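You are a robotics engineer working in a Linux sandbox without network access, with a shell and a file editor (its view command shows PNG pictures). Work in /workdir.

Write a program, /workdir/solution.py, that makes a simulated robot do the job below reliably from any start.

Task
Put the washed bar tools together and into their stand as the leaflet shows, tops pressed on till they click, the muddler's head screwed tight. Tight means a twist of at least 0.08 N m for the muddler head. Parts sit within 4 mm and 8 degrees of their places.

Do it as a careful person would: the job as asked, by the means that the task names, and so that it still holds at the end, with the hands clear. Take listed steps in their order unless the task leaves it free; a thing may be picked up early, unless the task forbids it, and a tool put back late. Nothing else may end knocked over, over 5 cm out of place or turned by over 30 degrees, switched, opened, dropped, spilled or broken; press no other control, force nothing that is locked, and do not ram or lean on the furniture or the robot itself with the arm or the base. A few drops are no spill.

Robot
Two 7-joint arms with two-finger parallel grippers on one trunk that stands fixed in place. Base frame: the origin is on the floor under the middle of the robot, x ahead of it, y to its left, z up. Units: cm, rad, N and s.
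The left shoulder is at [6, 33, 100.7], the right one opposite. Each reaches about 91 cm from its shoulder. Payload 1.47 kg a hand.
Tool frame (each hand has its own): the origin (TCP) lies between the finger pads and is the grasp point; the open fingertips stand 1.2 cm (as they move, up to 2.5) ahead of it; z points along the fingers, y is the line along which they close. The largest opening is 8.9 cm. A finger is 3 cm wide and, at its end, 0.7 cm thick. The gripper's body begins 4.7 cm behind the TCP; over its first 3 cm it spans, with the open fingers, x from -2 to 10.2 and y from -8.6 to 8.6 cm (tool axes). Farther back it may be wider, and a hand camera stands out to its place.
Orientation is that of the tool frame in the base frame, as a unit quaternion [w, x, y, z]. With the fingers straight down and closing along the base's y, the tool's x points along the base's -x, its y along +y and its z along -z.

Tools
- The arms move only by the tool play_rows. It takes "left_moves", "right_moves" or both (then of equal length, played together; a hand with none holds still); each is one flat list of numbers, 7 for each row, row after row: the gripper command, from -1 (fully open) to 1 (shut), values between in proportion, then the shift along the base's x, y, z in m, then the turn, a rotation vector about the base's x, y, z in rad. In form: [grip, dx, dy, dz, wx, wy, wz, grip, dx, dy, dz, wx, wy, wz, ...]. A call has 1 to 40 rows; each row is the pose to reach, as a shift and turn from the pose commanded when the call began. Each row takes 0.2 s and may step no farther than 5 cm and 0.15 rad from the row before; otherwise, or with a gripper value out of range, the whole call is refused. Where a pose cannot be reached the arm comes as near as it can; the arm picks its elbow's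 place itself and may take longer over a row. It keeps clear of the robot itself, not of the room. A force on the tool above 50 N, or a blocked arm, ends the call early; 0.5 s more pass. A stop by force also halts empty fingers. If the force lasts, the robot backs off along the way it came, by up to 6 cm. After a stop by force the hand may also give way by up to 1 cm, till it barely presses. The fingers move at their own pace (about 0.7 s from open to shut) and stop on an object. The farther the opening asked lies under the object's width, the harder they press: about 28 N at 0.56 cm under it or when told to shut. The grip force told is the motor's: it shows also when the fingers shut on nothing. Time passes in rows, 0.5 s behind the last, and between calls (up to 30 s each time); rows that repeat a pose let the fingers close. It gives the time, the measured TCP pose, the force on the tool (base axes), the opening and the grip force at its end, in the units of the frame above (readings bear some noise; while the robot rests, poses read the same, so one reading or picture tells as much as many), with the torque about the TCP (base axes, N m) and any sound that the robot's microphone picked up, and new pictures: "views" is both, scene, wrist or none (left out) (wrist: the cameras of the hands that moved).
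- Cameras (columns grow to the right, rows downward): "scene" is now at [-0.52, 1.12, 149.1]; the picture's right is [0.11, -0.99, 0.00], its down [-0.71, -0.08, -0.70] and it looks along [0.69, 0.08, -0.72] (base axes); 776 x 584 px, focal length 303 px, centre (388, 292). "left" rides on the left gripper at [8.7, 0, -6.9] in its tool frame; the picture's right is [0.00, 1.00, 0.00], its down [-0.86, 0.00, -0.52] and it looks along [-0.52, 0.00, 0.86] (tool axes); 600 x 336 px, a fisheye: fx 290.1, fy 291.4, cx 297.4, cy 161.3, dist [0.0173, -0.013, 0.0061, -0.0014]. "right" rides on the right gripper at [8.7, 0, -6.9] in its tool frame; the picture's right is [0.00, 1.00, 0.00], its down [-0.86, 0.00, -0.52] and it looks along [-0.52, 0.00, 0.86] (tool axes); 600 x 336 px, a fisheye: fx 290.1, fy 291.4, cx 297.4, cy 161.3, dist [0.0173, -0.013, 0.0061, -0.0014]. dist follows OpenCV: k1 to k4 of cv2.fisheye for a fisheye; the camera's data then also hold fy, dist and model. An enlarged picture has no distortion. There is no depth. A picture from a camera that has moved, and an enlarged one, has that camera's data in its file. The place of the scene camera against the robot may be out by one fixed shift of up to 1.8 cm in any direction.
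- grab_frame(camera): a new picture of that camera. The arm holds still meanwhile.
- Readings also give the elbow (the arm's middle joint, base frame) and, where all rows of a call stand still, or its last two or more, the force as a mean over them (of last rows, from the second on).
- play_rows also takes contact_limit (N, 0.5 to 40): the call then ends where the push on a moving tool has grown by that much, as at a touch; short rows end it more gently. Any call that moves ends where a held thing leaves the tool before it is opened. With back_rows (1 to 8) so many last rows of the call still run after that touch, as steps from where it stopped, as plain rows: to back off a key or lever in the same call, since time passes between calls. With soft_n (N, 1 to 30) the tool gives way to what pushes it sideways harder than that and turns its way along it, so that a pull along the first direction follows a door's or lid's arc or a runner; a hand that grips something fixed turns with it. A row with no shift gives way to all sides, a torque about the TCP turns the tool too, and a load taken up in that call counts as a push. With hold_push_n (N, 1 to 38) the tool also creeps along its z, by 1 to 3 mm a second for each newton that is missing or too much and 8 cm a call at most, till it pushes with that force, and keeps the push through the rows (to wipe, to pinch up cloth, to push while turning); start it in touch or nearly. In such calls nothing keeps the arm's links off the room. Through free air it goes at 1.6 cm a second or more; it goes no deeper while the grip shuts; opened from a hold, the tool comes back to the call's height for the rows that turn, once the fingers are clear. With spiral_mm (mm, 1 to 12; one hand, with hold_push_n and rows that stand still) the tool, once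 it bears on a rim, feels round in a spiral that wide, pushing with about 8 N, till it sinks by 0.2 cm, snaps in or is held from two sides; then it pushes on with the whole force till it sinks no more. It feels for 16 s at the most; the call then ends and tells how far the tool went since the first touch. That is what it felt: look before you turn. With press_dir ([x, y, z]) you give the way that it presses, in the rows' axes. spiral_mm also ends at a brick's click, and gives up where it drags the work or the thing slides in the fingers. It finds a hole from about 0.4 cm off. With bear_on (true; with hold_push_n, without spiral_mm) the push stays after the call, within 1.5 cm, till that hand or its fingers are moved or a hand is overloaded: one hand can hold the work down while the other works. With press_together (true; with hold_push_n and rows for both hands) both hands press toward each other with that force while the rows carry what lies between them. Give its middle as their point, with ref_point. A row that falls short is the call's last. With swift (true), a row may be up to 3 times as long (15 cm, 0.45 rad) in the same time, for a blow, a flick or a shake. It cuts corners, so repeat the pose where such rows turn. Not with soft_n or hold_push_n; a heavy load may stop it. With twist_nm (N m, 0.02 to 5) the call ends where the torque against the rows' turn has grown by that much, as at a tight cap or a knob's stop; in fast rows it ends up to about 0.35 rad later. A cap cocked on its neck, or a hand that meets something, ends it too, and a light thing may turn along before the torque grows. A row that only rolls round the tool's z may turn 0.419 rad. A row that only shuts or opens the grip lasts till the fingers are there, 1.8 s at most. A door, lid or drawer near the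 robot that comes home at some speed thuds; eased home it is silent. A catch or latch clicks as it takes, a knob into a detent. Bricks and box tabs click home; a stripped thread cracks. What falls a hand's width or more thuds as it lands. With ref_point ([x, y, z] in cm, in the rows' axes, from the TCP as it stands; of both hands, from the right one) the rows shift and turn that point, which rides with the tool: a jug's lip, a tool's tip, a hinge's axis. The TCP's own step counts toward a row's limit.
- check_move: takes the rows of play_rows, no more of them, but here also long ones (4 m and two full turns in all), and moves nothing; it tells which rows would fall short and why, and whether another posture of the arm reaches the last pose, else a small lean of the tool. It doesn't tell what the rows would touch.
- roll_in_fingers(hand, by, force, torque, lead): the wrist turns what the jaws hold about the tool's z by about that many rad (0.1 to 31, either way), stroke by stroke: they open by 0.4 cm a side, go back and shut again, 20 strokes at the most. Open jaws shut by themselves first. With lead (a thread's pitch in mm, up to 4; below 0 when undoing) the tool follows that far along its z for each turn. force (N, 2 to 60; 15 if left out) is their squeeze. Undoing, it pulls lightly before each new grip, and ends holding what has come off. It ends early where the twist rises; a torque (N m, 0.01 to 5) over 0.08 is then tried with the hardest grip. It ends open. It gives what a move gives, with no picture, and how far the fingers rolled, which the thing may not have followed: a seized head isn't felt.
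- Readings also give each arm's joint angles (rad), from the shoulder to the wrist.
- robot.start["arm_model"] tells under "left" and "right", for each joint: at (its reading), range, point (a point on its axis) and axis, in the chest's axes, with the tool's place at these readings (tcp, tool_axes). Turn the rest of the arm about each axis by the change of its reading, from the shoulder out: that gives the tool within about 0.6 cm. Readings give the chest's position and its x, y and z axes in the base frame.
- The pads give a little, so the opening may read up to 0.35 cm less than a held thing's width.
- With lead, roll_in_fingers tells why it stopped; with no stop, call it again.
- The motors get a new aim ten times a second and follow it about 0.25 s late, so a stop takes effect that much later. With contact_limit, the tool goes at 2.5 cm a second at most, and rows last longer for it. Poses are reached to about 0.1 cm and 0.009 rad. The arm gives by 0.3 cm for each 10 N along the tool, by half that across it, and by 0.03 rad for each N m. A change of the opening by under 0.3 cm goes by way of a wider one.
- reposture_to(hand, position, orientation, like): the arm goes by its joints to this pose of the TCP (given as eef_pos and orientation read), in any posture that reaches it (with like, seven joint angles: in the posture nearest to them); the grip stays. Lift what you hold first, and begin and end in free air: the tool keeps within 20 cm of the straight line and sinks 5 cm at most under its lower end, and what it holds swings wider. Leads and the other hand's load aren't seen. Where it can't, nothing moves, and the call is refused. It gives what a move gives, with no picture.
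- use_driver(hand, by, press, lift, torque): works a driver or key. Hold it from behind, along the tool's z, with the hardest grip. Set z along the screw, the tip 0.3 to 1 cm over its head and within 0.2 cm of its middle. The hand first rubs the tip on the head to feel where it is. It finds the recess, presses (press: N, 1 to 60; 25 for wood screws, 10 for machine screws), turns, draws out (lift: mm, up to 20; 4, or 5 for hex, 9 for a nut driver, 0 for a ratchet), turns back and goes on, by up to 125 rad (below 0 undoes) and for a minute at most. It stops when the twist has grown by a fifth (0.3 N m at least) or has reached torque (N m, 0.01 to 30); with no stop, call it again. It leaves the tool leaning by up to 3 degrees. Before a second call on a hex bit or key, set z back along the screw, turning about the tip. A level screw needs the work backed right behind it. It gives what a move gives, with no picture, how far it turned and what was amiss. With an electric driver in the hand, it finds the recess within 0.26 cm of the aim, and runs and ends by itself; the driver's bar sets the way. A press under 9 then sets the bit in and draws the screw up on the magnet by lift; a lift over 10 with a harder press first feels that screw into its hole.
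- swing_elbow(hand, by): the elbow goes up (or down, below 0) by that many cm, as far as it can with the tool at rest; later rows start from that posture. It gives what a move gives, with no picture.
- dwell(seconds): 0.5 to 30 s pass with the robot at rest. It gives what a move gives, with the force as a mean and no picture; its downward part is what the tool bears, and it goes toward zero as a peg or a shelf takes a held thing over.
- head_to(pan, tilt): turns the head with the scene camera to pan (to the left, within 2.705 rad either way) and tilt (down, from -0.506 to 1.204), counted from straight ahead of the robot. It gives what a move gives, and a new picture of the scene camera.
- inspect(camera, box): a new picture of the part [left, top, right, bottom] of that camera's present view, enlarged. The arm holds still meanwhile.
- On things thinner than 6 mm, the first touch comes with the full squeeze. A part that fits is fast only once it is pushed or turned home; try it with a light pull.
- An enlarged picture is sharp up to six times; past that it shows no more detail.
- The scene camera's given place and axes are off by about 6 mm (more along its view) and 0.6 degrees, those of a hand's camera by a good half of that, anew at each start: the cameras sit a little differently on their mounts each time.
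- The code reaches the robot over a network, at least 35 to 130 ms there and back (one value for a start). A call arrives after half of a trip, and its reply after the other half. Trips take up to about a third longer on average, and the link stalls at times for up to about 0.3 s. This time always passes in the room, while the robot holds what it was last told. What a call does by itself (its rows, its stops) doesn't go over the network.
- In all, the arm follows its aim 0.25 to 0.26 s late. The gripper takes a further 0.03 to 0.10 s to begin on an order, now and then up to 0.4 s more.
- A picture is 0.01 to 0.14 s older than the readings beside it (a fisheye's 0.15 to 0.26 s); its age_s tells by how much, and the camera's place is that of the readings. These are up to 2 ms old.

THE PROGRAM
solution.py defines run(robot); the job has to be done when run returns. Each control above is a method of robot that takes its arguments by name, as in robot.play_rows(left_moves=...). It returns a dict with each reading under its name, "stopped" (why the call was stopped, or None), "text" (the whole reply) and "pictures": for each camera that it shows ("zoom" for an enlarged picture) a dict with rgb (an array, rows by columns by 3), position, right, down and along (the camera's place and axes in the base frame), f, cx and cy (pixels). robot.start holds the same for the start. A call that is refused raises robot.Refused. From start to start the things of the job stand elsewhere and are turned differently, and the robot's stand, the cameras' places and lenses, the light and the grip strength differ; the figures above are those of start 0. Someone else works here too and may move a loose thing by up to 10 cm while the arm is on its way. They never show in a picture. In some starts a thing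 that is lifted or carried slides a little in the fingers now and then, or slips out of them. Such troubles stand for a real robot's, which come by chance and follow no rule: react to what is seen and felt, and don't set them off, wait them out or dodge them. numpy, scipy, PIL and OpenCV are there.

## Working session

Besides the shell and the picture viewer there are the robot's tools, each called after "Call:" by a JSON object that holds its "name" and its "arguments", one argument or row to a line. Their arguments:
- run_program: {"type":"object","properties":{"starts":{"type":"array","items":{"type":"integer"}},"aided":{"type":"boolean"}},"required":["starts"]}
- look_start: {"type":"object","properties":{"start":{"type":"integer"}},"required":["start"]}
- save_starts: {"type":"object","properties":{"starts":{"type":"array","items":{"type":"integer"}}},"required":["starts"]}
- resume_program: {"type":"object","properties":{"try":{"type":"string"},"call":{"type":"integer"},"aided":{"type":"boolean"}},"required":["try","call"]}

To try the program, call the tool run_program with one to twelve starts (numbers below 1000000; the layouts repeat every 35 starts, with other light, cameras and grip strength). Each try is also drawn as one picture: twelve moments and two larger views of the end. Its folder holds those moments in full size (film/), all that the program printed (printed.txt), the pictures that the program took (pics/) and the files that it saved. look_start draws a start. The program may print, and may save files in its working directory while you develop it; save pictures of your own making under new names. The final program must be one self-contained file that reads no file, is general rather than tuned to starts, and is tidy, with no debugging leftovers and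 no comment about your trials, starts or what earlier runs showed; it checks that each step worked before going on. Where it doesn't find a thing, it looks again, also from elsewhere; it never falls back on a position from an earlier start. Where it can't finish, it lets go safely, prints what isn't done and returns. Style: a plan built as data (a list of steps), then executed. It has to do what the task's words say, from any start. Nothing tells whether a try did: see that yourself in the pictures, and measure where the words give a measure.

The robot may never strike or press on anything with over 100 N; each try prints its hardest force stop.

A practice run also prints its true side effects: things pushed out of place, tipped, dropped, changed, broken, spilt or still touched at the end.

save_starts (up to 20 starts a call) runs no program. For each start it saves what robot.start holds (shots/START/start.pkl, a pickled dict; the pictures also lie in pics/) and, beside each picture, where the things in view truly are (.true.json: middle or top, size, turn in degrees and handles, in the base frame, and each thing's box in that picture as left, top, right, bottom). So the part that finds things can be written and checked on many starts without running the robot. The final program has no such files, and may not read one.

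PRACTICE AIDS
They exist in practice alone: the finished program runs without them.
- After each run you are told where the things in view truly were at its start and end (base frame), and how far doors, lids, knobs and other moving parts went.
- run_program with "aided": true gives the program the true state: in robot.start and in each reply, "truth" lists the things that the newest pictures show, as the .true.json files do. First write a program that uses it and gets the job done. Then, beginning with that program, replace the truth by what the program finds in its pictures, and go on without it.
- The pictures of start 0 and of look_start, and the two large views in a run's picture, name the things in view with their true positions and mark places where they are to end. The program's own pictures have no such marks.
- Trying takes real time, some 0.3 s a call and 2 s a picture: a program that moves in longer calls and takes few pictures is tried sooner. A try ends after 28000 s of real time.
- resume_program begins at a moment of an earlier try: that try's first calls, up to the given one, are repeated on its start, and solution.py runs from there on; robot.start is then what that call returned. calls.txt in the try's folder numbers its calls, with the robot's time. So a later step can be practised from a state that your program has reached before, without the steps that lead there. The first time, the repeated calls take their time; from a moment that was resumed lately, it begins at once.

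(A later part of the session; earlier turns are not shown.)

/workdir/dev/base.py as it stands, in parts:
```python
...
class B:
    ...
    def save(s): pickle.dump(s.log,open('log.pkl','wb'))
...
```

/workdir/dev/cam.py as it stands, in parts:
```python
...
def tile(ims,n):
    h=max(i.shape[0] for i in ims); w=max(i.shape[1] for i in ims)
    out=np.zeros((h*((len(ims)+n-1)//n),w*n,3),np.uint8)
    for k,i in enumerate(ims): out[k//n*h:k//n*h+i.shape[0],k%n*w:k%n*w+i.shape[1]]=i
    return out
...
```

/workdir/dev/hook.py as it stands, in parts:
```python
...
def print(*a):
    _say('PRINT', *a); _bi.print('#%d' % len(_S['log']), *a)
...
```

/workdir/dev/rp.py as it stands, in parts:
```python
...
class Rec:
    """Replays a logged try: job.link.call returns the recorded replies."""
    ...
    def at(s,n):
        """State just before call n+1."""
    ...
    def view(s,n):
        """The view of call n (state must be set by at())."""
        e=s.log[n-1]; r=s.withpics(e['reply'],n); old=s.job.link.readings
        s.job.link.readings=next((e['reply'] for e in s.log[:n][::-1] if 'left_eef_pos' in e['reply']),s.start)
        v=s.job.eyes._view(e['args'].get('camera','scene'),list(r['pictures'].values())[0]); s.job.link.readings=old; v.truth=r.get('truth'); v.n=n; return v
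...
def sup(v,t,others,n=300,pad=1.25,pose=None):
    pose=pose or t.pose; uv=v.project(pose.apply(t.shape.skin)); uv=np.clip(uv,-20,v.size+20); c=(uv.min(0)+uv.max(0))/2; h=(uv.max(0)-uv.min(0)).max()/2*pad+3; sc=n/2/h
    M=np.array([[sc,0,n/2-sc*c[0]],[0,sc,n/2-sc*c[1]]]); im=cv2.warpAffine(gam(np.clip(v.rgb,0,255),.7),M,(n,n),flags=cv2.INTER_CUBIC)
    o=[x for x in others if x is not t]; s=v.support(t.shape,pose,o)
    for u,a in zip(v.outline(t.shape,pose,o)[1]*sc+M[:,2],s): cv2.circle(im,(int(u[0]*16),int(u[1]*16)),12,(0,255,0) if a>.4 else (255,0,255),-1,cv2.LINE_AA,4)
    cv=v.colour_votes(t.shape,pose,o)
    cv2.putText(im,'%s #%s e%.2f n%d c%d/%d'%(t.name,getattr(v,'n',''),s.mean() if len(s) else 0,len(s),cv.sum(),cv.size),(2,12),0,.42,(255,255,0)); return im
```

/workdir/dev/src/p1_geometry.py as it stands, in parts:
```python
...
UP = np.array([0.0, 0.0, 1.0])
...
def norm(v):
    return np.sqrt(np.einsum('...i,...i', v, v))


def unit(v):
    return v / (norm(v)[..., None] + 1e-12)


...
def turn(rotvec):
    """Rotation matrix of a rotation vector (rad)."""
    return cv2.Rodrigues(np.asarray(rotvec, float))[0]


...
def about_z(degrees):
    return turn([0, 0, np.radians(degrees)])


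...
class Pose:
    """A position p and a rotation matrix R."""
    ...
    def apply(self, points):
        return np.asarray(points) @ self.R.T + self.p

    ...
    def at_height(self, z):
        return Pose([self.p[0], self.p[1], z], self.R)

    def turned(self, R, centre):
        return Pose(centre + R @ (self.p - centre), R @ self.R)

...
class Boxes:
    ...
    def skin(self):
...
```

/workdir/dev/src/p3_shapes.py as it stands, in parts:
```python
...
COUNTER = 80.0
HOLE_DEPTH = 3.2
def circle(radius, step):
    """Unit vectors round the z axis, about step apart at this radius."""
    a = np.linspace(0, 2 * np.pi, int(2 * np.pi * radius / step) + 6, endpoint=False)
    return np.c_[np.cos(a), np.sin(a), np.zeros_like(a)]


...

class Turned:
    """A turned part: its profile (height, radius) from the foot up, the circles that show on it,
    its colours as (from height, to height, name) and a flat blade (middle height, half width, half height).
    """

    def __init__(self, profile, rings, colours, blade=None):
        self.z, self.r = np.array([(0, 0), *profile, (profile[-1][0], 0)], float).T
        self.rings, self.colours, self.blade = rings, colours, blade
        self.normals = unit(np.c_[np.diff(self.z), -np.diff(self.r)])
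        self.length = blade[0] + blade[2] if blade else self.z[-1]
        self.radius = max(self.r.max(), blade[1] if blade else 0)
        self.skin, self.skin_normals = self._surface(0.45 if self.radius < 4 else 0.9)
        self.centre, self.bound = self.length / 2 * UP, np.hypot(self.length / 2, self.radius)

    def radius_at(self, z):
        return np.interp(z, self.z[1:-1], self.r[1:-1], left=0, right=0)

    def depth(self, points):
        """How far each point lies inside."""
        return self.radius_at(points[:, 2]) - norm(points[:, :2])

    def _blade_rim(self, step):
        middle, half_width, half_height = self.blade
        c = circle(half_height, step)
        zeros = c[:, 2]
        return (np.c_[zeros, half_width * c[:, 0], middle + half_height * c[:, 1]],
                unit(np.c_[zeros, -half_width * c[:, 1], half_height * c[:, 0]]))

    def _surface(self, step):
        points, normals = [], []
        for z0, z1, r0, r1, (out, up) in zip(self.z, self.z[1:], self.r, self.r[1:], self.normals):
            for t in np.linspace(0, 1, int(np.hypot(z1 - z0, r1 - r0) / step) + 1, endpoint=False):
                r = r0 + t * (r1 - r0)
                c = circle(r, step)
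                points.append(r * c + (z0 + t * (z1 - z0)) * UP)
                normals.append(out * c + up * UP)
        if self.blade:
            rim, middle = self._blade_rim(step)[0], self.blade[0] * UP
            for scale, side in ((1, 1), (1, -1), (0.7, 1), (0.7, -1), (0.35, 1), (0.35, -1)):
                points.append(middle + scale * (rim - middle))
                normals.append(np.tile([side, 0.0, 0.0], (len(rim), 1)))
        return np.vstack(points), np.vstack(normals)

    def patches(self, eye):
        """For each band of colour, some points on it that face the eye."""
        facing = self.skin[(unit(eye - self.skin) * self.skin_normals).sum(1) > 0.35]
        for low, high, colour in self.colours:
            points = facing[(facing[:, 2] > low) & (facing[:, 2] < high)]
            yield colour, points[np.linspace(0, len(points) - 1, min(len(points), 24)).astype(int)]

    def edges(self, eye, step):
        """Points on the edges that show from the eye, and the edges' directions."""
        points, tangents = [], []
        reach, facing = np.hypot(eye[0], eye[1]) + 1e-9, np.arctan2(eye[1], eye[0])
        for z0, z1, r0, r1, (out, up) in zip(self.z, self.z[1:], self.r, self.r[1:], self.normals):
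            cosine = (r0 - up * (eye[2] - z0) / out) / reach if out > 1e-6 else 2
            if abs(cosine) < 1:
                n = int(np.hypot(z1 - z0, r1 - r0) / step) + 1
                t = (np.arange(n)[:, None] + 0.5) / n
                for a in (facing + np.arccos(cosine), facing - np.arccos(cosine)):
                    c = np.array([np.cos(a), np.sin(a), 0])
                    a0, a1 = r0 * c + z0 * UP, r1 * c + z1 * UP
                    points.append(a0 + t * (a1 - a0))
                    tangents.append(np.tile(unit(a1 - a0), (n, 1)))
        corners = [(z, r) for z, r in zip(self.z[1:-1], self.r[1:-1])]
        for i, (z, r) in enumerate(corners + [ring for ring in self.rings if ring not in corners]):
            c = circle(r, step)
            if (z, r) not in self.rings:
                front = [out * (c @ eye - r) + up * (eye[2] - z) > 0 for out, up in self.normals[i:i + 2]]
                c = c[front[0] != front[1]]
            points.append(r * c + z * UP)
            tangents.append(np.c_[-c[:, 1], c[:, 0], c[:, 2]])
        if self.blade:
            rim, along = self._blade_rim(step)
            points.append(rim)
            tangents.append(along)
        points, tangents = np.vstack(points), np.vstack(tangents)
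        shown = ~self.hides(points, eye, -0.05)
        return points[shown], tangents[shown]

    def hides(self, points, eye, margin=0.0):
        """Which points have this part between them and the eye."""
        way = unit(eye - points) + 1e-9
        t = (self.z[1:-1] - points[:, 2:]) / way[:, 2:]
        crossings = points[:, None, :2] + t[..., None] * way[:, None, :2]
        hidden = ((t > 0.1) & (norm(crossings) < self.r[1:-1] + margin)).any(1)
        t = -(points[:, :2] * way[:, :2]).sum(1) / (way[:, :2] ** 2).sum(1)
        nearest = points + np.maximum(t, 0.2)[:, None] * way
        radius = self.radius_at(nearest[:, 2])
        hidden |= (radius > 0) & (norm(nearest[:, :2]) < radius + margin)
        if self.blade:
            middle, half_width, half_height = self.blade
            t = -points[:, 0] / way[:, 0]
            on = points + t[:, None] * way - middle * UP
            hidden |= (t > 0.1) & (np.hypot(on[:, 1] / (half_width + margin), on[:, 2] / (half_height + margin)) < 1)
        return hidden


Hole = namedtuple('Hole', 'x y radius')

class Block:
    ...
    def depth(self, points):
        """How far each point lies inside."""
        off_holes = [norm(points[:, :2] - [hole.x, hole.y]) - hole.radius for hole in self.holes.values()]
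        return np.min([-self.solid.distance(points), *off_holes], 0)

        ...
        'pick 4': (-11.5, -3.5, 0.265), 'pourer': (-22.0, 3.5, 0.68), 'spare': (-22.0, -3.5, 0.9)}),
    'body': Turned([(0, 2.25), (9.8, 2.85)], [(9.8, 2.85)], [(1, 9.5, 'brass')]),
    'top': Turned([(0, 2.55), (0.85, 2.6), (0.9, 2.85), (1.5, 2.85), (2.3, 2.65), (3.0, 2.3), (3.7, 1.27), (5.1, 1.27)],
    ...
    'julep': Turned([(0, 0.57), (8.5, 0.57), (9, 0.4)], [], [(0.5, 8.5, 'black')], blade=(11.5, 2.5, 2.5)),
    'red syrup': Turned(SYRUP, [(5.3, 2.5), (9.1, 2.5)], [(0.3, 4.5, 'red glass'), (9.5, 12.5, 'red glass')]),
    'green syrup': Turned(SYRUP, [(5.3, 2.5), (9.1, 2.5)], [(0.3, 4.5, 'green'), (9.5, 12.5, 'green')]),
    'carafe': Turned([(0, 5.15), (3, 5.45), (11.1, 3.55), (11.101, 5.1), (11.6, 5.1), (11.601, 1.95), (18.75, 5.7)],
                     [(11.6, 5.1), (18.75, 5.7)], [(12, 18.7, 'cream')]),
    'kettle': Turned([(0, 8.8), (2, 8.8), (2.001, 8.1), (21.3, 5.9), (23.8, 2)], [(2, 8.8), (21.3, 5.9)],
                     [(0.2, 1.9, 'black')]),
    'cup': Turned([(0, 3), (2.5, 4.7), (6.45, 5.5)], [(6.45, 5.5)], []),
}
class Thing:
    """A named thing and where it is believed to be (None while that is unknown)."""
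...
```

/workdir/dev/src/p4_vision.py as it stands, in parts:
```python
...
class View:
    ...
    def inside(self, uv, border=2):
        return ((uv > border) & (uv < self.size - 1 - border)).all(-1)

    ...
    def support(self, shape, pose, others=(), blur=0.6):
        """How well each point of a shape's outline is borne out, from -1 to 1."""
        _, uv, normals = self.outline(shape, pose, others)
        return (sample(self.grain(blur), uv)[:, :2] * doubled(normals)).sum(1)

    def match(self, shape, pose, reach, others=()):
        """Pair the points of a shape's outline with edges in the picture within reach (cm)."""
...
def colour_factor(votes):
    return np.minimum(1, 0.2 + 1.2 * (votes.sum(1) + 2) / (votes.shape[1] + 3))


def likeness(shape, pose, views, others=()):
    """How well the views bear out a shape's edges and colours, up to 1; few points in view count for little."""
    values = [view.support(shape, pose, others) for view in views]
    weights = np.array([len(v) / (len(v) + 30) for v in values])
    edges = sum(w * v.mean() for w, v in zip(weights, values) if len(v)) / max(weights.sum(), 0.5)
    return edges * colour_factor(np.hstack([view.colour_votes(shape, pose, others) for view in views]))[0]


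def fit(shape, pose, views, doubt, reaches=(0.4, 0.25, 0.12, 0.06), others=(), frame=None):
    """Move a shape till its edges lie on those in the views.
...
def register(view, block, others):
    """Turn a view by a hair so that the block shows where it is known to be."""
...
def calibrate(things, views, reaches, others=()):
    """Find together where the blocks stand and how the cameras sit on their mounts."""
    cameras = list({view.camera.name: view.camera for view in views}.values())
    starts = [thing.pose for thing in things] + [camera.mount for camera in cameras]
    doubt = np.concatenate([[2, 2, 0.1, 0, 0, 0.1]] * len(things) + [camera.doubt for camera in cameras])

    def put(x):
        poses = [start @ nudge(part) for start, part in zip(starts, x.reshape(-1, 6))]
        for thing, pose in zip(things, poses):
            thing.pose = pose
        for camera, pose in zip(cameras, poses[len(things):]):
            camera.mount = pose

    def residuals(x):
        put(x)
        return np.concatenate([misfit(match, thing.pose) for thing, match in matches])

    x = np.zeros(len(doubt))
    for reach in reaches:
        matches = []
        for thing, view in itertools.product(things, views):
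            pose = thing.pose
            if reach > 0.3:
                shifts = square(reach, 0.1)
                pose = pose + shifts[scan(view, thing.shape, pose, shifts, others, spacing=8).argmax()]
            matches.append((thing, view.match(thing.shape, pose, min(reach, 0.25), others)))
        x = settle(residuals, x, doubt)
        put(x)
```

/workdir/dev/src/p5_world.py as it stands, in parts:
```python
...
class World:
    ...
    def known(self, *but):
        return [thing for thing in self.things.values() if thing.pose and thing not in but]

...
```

View /tmp/a.png

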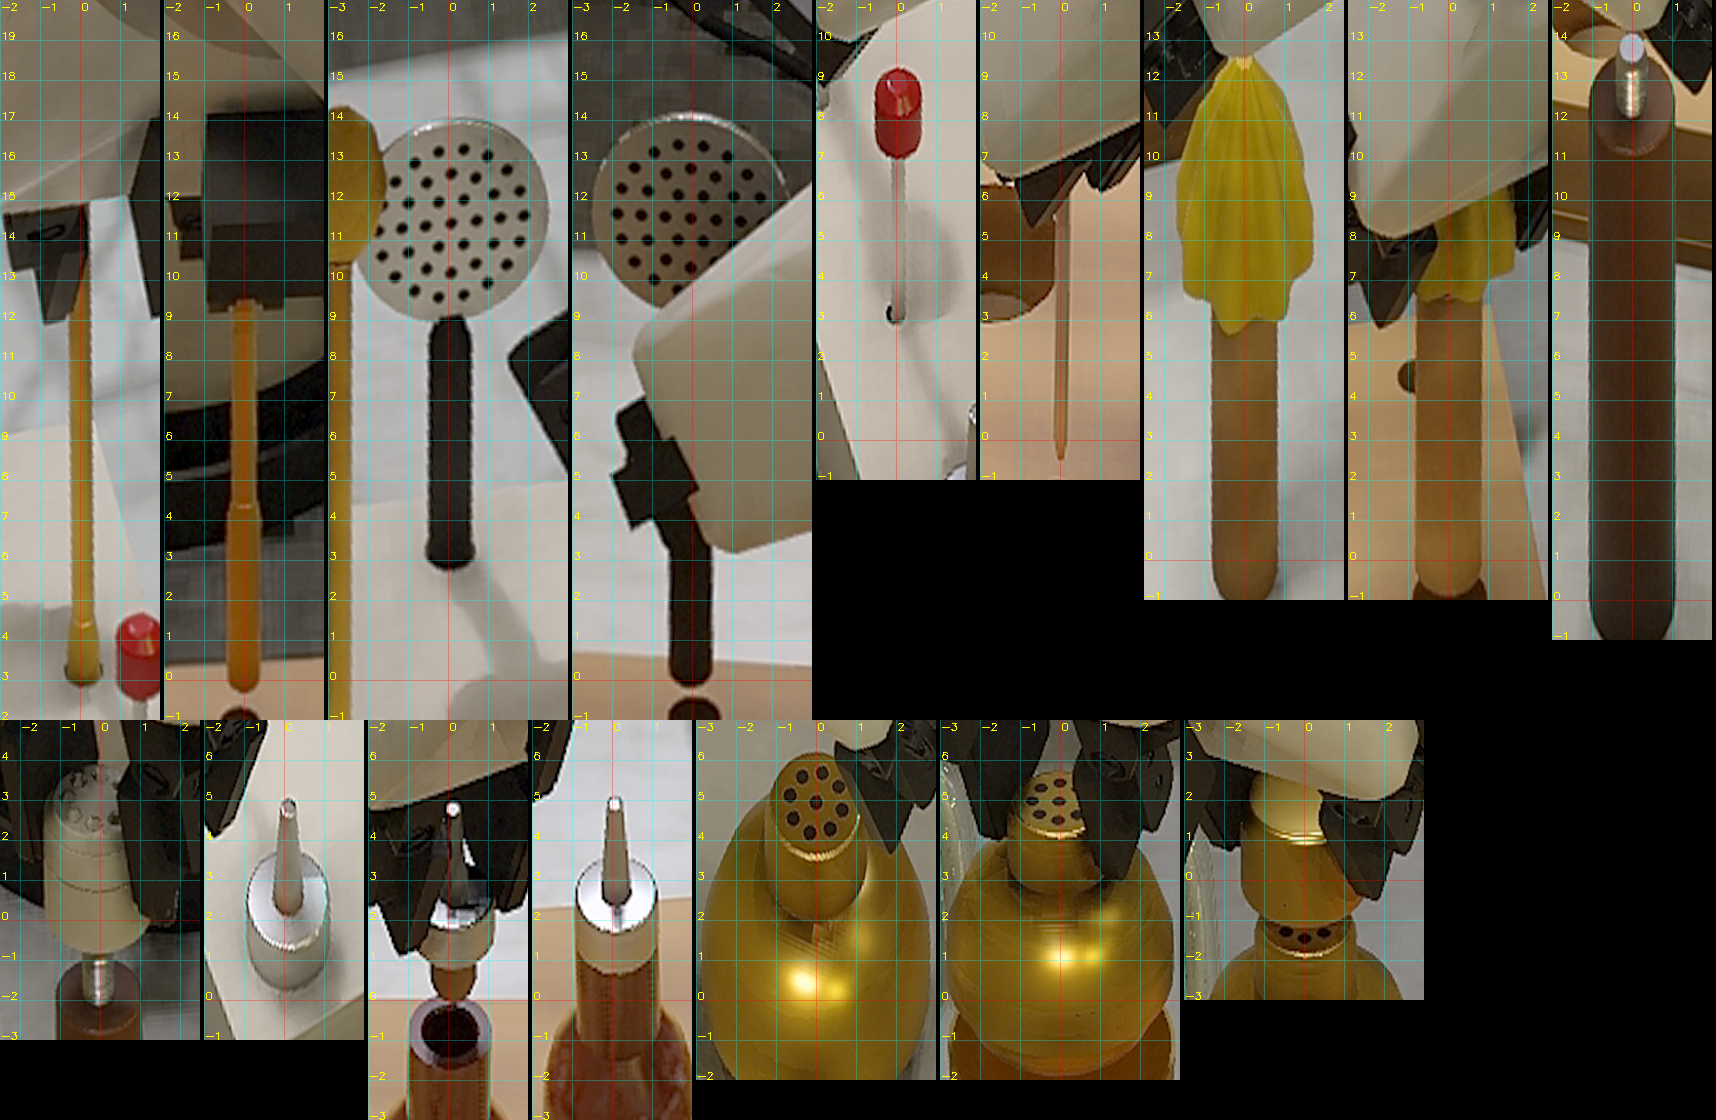

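```bash
cd /workdir/dev; python3 - <<'E'
f='src/p3_shapes.py'; s=open(f).read()
a=s.index("class Turned:"); b=s.index("Hole = namedtuple")
s=s[:a]+'''class Turned:
    """A turned part: its profile (height, radius) from the foot up, the corners (by number) or other circles
    that show all round, its colours as (from height, to height, name), and a blade on its end if it has one.
    """

    def __init__(self, profile, rings=(), colours=(), blade=None):
        self.z, self.r = np.array([(0, 0), *profile, (profile[-1][0], 0)], float).T
        self.z += 1e-5 * np.arange(len(self.z))
        self.rings, self.colours, self.blade = rings, colours, blade
        self.normals = unit(np.c_[np.diff(self.z), -np.diff(self.r)])
        self.skin, self.skin_normals = self._surface(0.45 if self.r.max() < 4 else 0.9)
        self.length, self.radius = self.skin[:, 2].max(), max(self.r.max(), self.skin[:, 1].max())
        self.centre, self.bound = self.length / 2 * UP, np.hypot(self.length / 2, self.radius)

    def radius_at(self, z):
        return np.interp(z, self.z[1:-1], self.r[1:-1], left=0, right=0)

    def depth(self, points):
        """How far each point lies inside."""
        return self.radius_at(points[:, 2]) - norm(points[:, :2])

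    def _surface(self, step):
        points, normals = [self.z[-1] * UP[None]], [UP[None]]
        for z0, z1, r0, r1, (out, up) in zip(self.z, self.z[1:], self.r, self.r[1:], self.normals):
            for t in np.linspace(0, 1, int(np.hypot(z1 - z0, r1 - r0) / step) + 1, endpoint=False):
                r = r0 + t * (r1 - r0)
                c = circle(r, step)
                points.append(r * c + (z0 + t * (z1 - z0)) * UP)
                normals.append(out * c + up * UP)
        if self.blade:
            points.append(self.blade.outward(self.blade.disc.skin))
            normals.append(unit(self.blade.disc.skin_normals @ self.blade.axes.T))
        return np.vstack(points), np.vstack(normals)

    def patches(self, eye):
        """For each band of colour, some points on it that face the eye."""
        facing = self.skin[(unit(eye - self.skin) * self.skin_normals).sum(1) > 0.35]
        for low, high, colour in self.colours:
            points = facing[(facing[:, 2] > low) & (facing[:, 2] < high)]
            yield colour, points[np.linspace(0, len(points) - 1, min(len(points), 24)).astype(int)]

    def edges(self, eye, step):
        """Points on the edges that show from the eye, and the edges' directions."""
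        points, tangents = [], []
        reach, facing = np.hypot(eye[0], eye[1]) + 1e-9, np.arctan2(eye[1], eye[0])
        for z0, z1, r0, r1, (out, up) in zip(self.z, self.z[1:], self.r, self.r[1:], self.normals):
            cosine = (r0 - up * (eye[2] - z0) / out) / reach if out > 0.01 else 2
            if abs(cosine) < 1:
                n = int(np.hypot(z1 - z0, r1 - r0) / step) + 1
                t = (np.arange(n)[:, None] + 0.5) / n
                for a in (facing + np.arccos(cosine), facing - np.arccos(cosine)):
                    c = np.array([np.cos(a), np.sin(a), 0])
                    a0, a1 = r0 * c + z0 * UP, r1 * c + z1 * UP
                    points.append(a0 + t * (a1 - a0))
                    tangents.append(np.tile(unit(a1 - a0), (n, 1)))
        corners = list(zip(self.z[1:-1], self.r[1:-1]))
        for i, (z, r) in enumerate(corners + [ring for ring in self.rings if isinstance(ring, tuple)]):
            c = circle(r, step)
            if i < len(corners) and i not in self.rings:
                front = [out * (c @ eye - r) + up * (eye[2] - z) > 0 for out, up in self.normals[i:i + 2]]
                c = c[front[0] != front[1]]
            points.append(r * c + z * UP)
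            tangents.append(np.c_[-c[:, 1], c[:, 0], c[:, 2]])
        points, tangents = np.vstack(points), np.vstack(tangents)
        shown = ~self.hides(points, eye, -0.04)
        points, tangents = points[shown], tangents[shown]
        if self.blade:
            rim, along = self.blade.disc.edges(self.blade.inward(eye), step)
            points, tangents = np.vstack([points, self.blade.outward(rim)]), np.vstack([tangents, along @ self.blade.axes.T])
        return points, tangents

    def hides(self, points, eye, margin=0.0):
        """Which points have this part between them and the eye."""
        way = unit(eye - points) + 1e-9
        t = (self.z[1:-1] - points[:, 2:]) / way[:, 2:]
        crossings = points[:, None, :2] + t[..., None] * way[:, None, :2]
        hidden = ((t > 0.1) & (norm(crossings) < self.r[1:-1] + margin)).any(1)
        t = -(points[:, :2] * way[:, :2]).sum(1) / (way[:, :2] ** 2).sum(1)
        nearest = points + np.maximum(t, 0.2)[:, None] * way
        radius = self.radius_at(nearest[:, 2])
        hidden |= (radius > 0) & (norm(nearest[:, :2]) < radius + margin)
        if self.blade:
            hidden |= self.blade.disc.hides(self.blade.inward(points), self.blade.inward(eye), margin)
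        return hidden


class Blade:
    """A disc or lens, narrowed by a factor, that faces along a part's x with its middle at a height."""

    def __init__(self, disc, narrowing, height):
        self.disc = disc
        self.axes = np.array([[0, 0, 1], [narrowing, 0, 0], [0, 1, 0]], float)
        self.origin = np.array([-disc.length / 2, 0, height])

    def outward(self, points):
        return points @ self.axes.T + self.origin

    def inward(self, points):
        return (points - self.origin) @ np.linalg.inv(self.axes).T


def lens(half_thickness, radius):
    return Turned([(half_thickness * (np.sin(a) - np.sin(-1.35)), radius * np.cos(a))
                   for a in np.linspace(-1.35, 1.35, 9)])


'''+s[b:]
s=s.replace('''        off_holes = [norm(points[:, :2] - [hole.x, hole.y]) - hole.radius for hole in self.holes.values()]
''','''        off_holes = [np.maximum(norm(points[:, :2] - [hole.x, hole.y]) - hole.radius, -HOLE_DEPTH - points[:, 2])
                     for hole in self.holes.values()]
''')
a=s.index("    'body': Turned("); b=s.index("    'red syrup'")
s=s[:a]+'''    'body': Turned([(0, 2.25), (9.8, 2.85)], [1], [(1, 9.5, 'brass')]),
    'top': Turned([(0, 2.55), (0.85, 2.6), (0.9, 2.85), (1.5, 2.85), (2.3, 2.65), (3.0, 2.3), (3.7, 1.27), (5.0, 1.27),
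                   (5.1, 1.17)], [8], [(1, 5.2, 'brass')]),
    'cap': Turned([(0, 1.6), (2.0, 1.6), (2.1, 1.5)], [2], [(0.3, 2.2, 'brass')]),
    'bottle': Turned([(0, 1.9), (5.7, 1.9), (6.8, 1.6), (7.6, 1.05), (9.6, 1.05)], [1, 4, (3.3, 1.9), (9.6, 0.72)],
                     [(0.3, 3.1, 'red glass'), (3.5, 5.5, 'cream'), (5.9, 9.5, 'red glass')]),
    'pourer': Turned([(0.2, 0.35), (0.7, 0.55), (1.6, 0.58), (1.6, 1.02), (2.6, 1.02), (2.6, 0.38), (4.9, 0.2)], [4, 6],
                     [(1.7, 5, 'steel')]),
    'handle': Turned([(0, 1.1), (12.4, 1.1), (12.4, 0.39), (13.8, 0.39)], [1, 3], [(0.5, 12, 'dark wood')]),
    'head': Turned([(0, 1.35), (2.4, 1.35), (2.55, 1.2)], [1], [(0.3, 2.7, 'white')]),
    'reamer': Turned([(0, 0.83), (8, 0.83), (8, 1.62), (9.2, 1.62), (11.3, 1.05), (12.6, 0.2)], [],
                     [(0.5, 7.5, 'wood'), (8.2, 12.4, 'yellow')]),
    'large thimble': Turned([(0, 1.7), (6.6, 1.7)], [1], [(0.5, 6.5, 'steel')]),
    'small thimble': Turned([(0, 1.3), (5.4, 1.3)], [1], [(0.5, 5.3, 'steel')]),
    'pick': Turned([(0, 0.08), (0.5, 0.16), (7.7, 0.16), (7.7, 0.58), (8.5, 0.58), (9, 0.25)], [4, 5], [(7.9, 9.1, 'red')]),
    'stirrer': Turned([(0, 0.33), (0.2, 0.4), (4.1, 0.4), (4.5, 0.28), (15.2, 0.28)], [], [(0.5, 18.5, 'brass')],
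                      Blade(lens(0.3, 1.8), 0.6, 16.9)),
    'julep': Turned([(0, 0.4), (0.3, 0.57), (8.5, 0.57), (9, 0.4)], [], [(0.5, 8.5, 'black')],
                    Blade(Turned([(0, 2.5), (0.2, 2.5)], [0, 1]), 1, 11.5)),
'''+s[b:]
s=s.replace("[(0, 5.15), (3, 5.45), (11.1, 3.55), (11.101, 5.1), (11.6, 5.1), (11.601, 1.95), (18.75, 5.7)],\n                     [(11.6, 5.1), (18.75, 5.7)]","[(0, 5.15), (3, 5.45), (11.1, 3.55), (11.1, 5.1), (11.6, 5.1), (11.6, 1.95), (18.75, 5.7)],\n                     [4, 6]")
s=s.replace("(2.001, 8.1), (21.3, 5.9), (23.8, 2)], [(2, 8.8), (21.3, 5.9)],\n                     [","(2, 8.1), (21.3, 5.9), (23.8, 2)], [1, 3], [").replace("[(6.45, 5.5)], [])","[2])")
s=s.replace("np.array([(0, 0), *profile,","np.array([(profile[0][0], 0), *profile,")
open(f,'w').write(s)

f='src/p4_vision.py'; s=open(f).read()
s=s.replace('''    """How well the views bear out a shape's edges and colours, up to 1; few points in view count for little."""''','''    """How well the views bear out a shape's edges, up to 1; few points in view count for little.

    Colours count only on the counter, as shiny parts take on the colour of the wood or fingers round them.
    """''')
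s=s.replace('''    return edges * colour_factor(np.hstack''','''    if pose.apply(shape.skin)[:, 2].min() > COUNTER + 0.3:
        return edges
    return edges * colour_factor(np.hstack''')
s=s.replace("[[2, 2, 0.1, 0, 0, 0.1]]","[[2, 2, 0, 0, 0, 0.1]]")
open(f,'w').write(s)
E
cat > inst.py <<'E'
from rp import *
import re
def instances(runs,kinds=None,recal=True):
    """(kind, mode, Rec, state n, views, pose, others)"""
    for run in runs:
        R=None; 
        for l in open(f'../runs/{run}/trace.txt'):
            m=re.match(r'#(\d+) t\d+ (confirm|in hand) (.*?) \[',l)
            if not m: continue
            n,mode,name=int(m[1]),m[2],m[3]
            if kinds and name.rstrip(' 1234') not in kinds: continue
            R=R or Rec(run); j=R.at(n); V=[R.view(n-1),R.view(n)]; t=R.w[name]
            oth=[Thing(o.name,o.pose) for o in R.w.known(t)]
            blk=R.w.stand if t.pose.p[2]>80.7 and t.pose.p[1]>R.w.stand.pose.p[1]-15 else R.w.rack if t.pose.p[2]>80.3 else None
            if blk: register(V[1],blk,R.w.known(blk))
            pose=t.pose
            if mode=='in hand':
                h=[h for h in j.hands if h.load is t][0]; pose=h.pose@Pose(*R.log[n-1]['snap']['hands'][h.name][1])
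            yield dict(run=run,n=n,name=name,kind=t.kind,mode=mode,views=V,pose=pose,others=oth)
E
cat > f1.py <<'E'
from inst import *
RUNS=[f'012_start{s}' for s in(0,3,6,7,8)]
M={
'pick':(dict(r0=.08,z1=.5,r1=.16,zb=7.7,rb=.58,zc=8.5,rt=.25),lambda p:Turned([(0,p.r0),(p.z1,p.r1),(p.zb,p.r1),(p.zb,p.rb),(p.zc,p.rb),(9,p.rt)],[4,5])),
'stirrer':(dict(r0=.33,r1=.4,z1=4.1,z2=4.5,r2=.28,t=.3,h=1.8,nw=.6),lambda p:Turned([(0,p.r0),(.2,p.r1),(p.z1,p.r1),(p.z2,p.r2),(15.2,p.r2)],[],[],Blade(lens(p.t,p.h),p.nw,18.7-p.h))),
'julep':(dict(r0=.4,z0=.3,r1=.57,z1=8.5,r2=.4,t=.2,h=2.5),lambda p:Turned([(0,p.r0),(p.z0,p.r1),(p.z1,p.r1),(9,p.r2)],[],[],Blade(Turned([(0,p.h),(p.t,p.h)],[0,1]),1,14-p.h))),
'pourer':(dict(z0=.2,r0=.35,z1=.7,r1=.55,rc=1.02,zc=2.6,rs=.38,zt=4.9,rt=.2),lambda p:Turned([(p.z0,p.r0),(p.z1,p.r1),(1.6,p.r1),(1.6,p.rc),(p.zc,p.rc),(p.zc,p.rs),(p.zt,p.rt)],[4,6])),
'head':(dict(r0=1.35,r=1.35,z=2.4,zt=2.55,rt=1.2),lambda p:Turned([(0,p.r0),(.15,p.r),(p.z,p.r),(p.zt,p.rt)],[2])),
'cap':(dict(r=1.6,z=2.,rt=1.5),lambda p:Turned([(0,p.r),(p.z,p.r),(2.1,p.rt)],[2])),
'top':(dict(r0=2.55,z1=.9,r1=2.85,r2=2.85,r3=2.65,r4=2.3,z5=3.7,r5=1.27,z6=5.,r7=1.17),lambda p:Turned([(0,p.r0),(p.z1,p.r0),(p.z1,p.r1),(1.5,p.r2),(2.3,p.r3),(3,p.r4),(p.z5,p.r5),(p.z6,p.r5),(5.1,p.r7)],[8])),
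'body':(dict(r0=2.25,r1=2.4,r2=2.6,r3=2.85),lambda p:Turned([(0,p.r0),(2,p.r1),(5.5,p.r2),(9.8,p.r3)],[3])),
'reamer':(dict(r0=.83,z1=8.,r1=1.62,r2=1.62,r3=1.35,r4=.95,r5=.2),lambda p:Turned([(0,p.r0),(p.z1,p.r0),(p.z1,p.r1),(9.2,p.r2),(10.3,p.r3),(11.5,p.r4),(12.6,p.r5)],[])),
'bottle':(dict(r0=1.9,z1=5.7,r2=1.6,z3=7.6,r3=1.05,rm=.72),lambda p:Turned([(0,p.r0),(p.z1,p.r0),(6.8,p.r2),(p.z3,p.r3),(9.6,p.r3)],[1,4,(3.3,p.r0),(9.6,p.rm)])),
'handle':(dict(r0=1.1,z1=12.4,r1=1.05,rs=.39),lambda p:Turned([(0,p.r0),(p.z1-.1,p.r0),(p.z1,p.r1),(p.z1,p.rs),(13.8,p.rs)],[2,4])),
}
from types import SimpleNamespace as NS
def posefit(sh,I,multi):
    p=I['pose0']; on=p.p[2]<80.3; hand=I['mode']=='in hand'
    d=(1,1,0,0,0,0) if on else (.1,.1,.02,.05,.05,.3*bool(sh.blade))
    fr=Pose(p.apply((sh.length*.6 if hand else 1.6)*UP)); st=[I['pose']]
    if multi and not on and not hand and sh.r[2]<.6: st+=[Pose(p.p,about_z(p.yaw)).turned(turn(about_z(a)@[.055,0,0]),fr.p) for a in range(0,360,60)]
    I['pose']=max((fit(sh,q,I['views'],d,(.2,.1,.05) if multi else (.06,),I['others'],fr) for q in st),key=lambda f:f.score).pose
def score(sh,II): return np.mean([(lambda s:s.sum()/(len(s)+10))(v.support(sh,I['pose'],I['others'])) for I in II for v in I['views']])
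if __name__=='__main__':
  ims=[]
  for kind in sys.argv[1].split(','):
    II=list(instances(RUNS,[kind]))[:7]; P,make=M[kind]; P=dict(P)
    for I in II:
        if I['mode']=='confirm' and 80.6<I['pose'].p[2]<80.9 and I['pose'].p[2]>80.65: I['pose']=I['pose'].at_height(80.8)
        I['pose0']=I['pose']
    for rnd,step in enumerate((.08,.05,.03,.015)):
        sh=make(NS(**P))
        for I in II: posefit(sh,I,rnd<2)
        best=score(sh,II)
        if not rnd: print(kind,len(II),'start %.3f'%best)
        for k in P:
            for sg in(1,-1):
                moved=False
                for _ in range(6):
                    Q=dict(P); Q[k]+=sg*step*(2 if k[0]=='z' else 1)
                    if Q[k]<0.01: break
                    s=score(make(NS(**Q)),II)
                    if s<=best+1e-4: break
                    P,best,moved=Q,s,True
                if moved: break
    sh=make(NS(**P)); print('   %.3f'%best,{k:round(v,2) for k,v in P.items()},[round(I['pose'].p[2]-I['pose0'].p[2],2) for I in II],flush=True)
    for I in II[:2]:
        t=Thing(I['name'],I['pose']); t.shape=sh
        ims+=[sup(v,t,I['others'],300,1.1) for v in I['views']]
  save(tile(ims,4),sys.argv[2])
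E
export OMP_NUM_THREADS=1 OPENBLAS_NUM_THREADS=1; (timeout 550 python3 f1.py pick,stirrer,julep,pourer,head /tmp/a.png > /tmp/o1 2>&1 & timeout 550 python3 f1.py cap,top,body,reamer,bottle,handle /tmp/b.png > /tmp/o2 2>&1; wait); cat /tmp/o1 /tmp/o2 | sed 's/np.float64//g'
```

```text
pick 5 start 0.611
   0.674 {'r0': 0.11, 'z1': 0.5, 'r1': 0.17, 'zb': 7.63, 'rb': 0.59, 'zc': 8.66, 'rt': 0.23} [(0.02), (0.0), (0.04), (0.0), (0.02)]
stirrer 3 start 0.614
   0.644 {'r0': 0.41, 'r1': 0.4, 'z1': 3.78, 'z2': 4.85, 'r2': 0.27, 't': 0.3, 'h': 1.81, 'nw': 0.57} [(-0.0), (0.0), (0.0)]
julep 6 start 0.588
   0.680 {'r0': 0.42, 'z0': 0.14, 'r1': 0.57, 'z1': 8.38, 'r2': 0.35, 't': 0.2, 'h': 2.47} [(-0.01), (-0.0), (0.03), (0.04), (0.03), (-0.01)]
pourer 3 start 0.651
   0.685 {'z0': 0.26, 'r0': 0.43, 'z1': 0.41, 'r1': 0.55, 'rc': 1.02, 'zc': 2.6, 'rs': 0.38, 'zt': 4.77, 'rt': 0.2} [(0.0), (-0.01), (0.01)]
head 4 start 0.514
   0.536 {'r0': 1.34, 'r': 1.35, 'z': 2.4, 'zt': 2.55, 'rt': 1.27} [(0.0), (-0.03), (0.03), (-0.04)]
cap 3 start 0.573
   0.644 {'r': 1.56, 'z': 2.02, 'rt': 1.43} [(0.0), (-0.03), (0.01)]
top 3 start 0.701
   0.816 {'r0': 2.36, 'z1': 0.65, 'r1': 2.8, 'r2': 2.85, 'r3': 2.65, 'r4': 2.35, 'z5': 4.48, 'r5': 1.27, 'z6': 4.75, 'r7': 1.12} [(0.0), (0.02), (0.07)]
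body 3 start 0.829
   0.880 {'r0': 2.27, 'r1': 2.39, 'r2': 2.6, 'r3': 2.82} [(0.0), (-0.0), (-0.01)]
reamer 3 start 0.518
   0.542 {'r0': 0.83, 'z1': 8.09, 'r1': 1.65, 'r2': 1.67, 'r3': 1.34, 'r4': 0.96, 'r5': 0.2} [(0.0), (0.0), (-0.01)]
bottle 3 start 0.754
   0.779 {'r0': 1.9, 'z1': 5.7, 'r2': 1.68, 'z3': 7.86, 'r3': 1.05, 'rm': 0.66} [(0.0), (0.04), (-0.01)]
handle 4 start 0.685
   0.700 {'r0': 1.1, 'z1': 12.43, 'r1': 1.05, 'rs': 0.31} [(0.0), (0.01), (-0.01), (0.0)]
```

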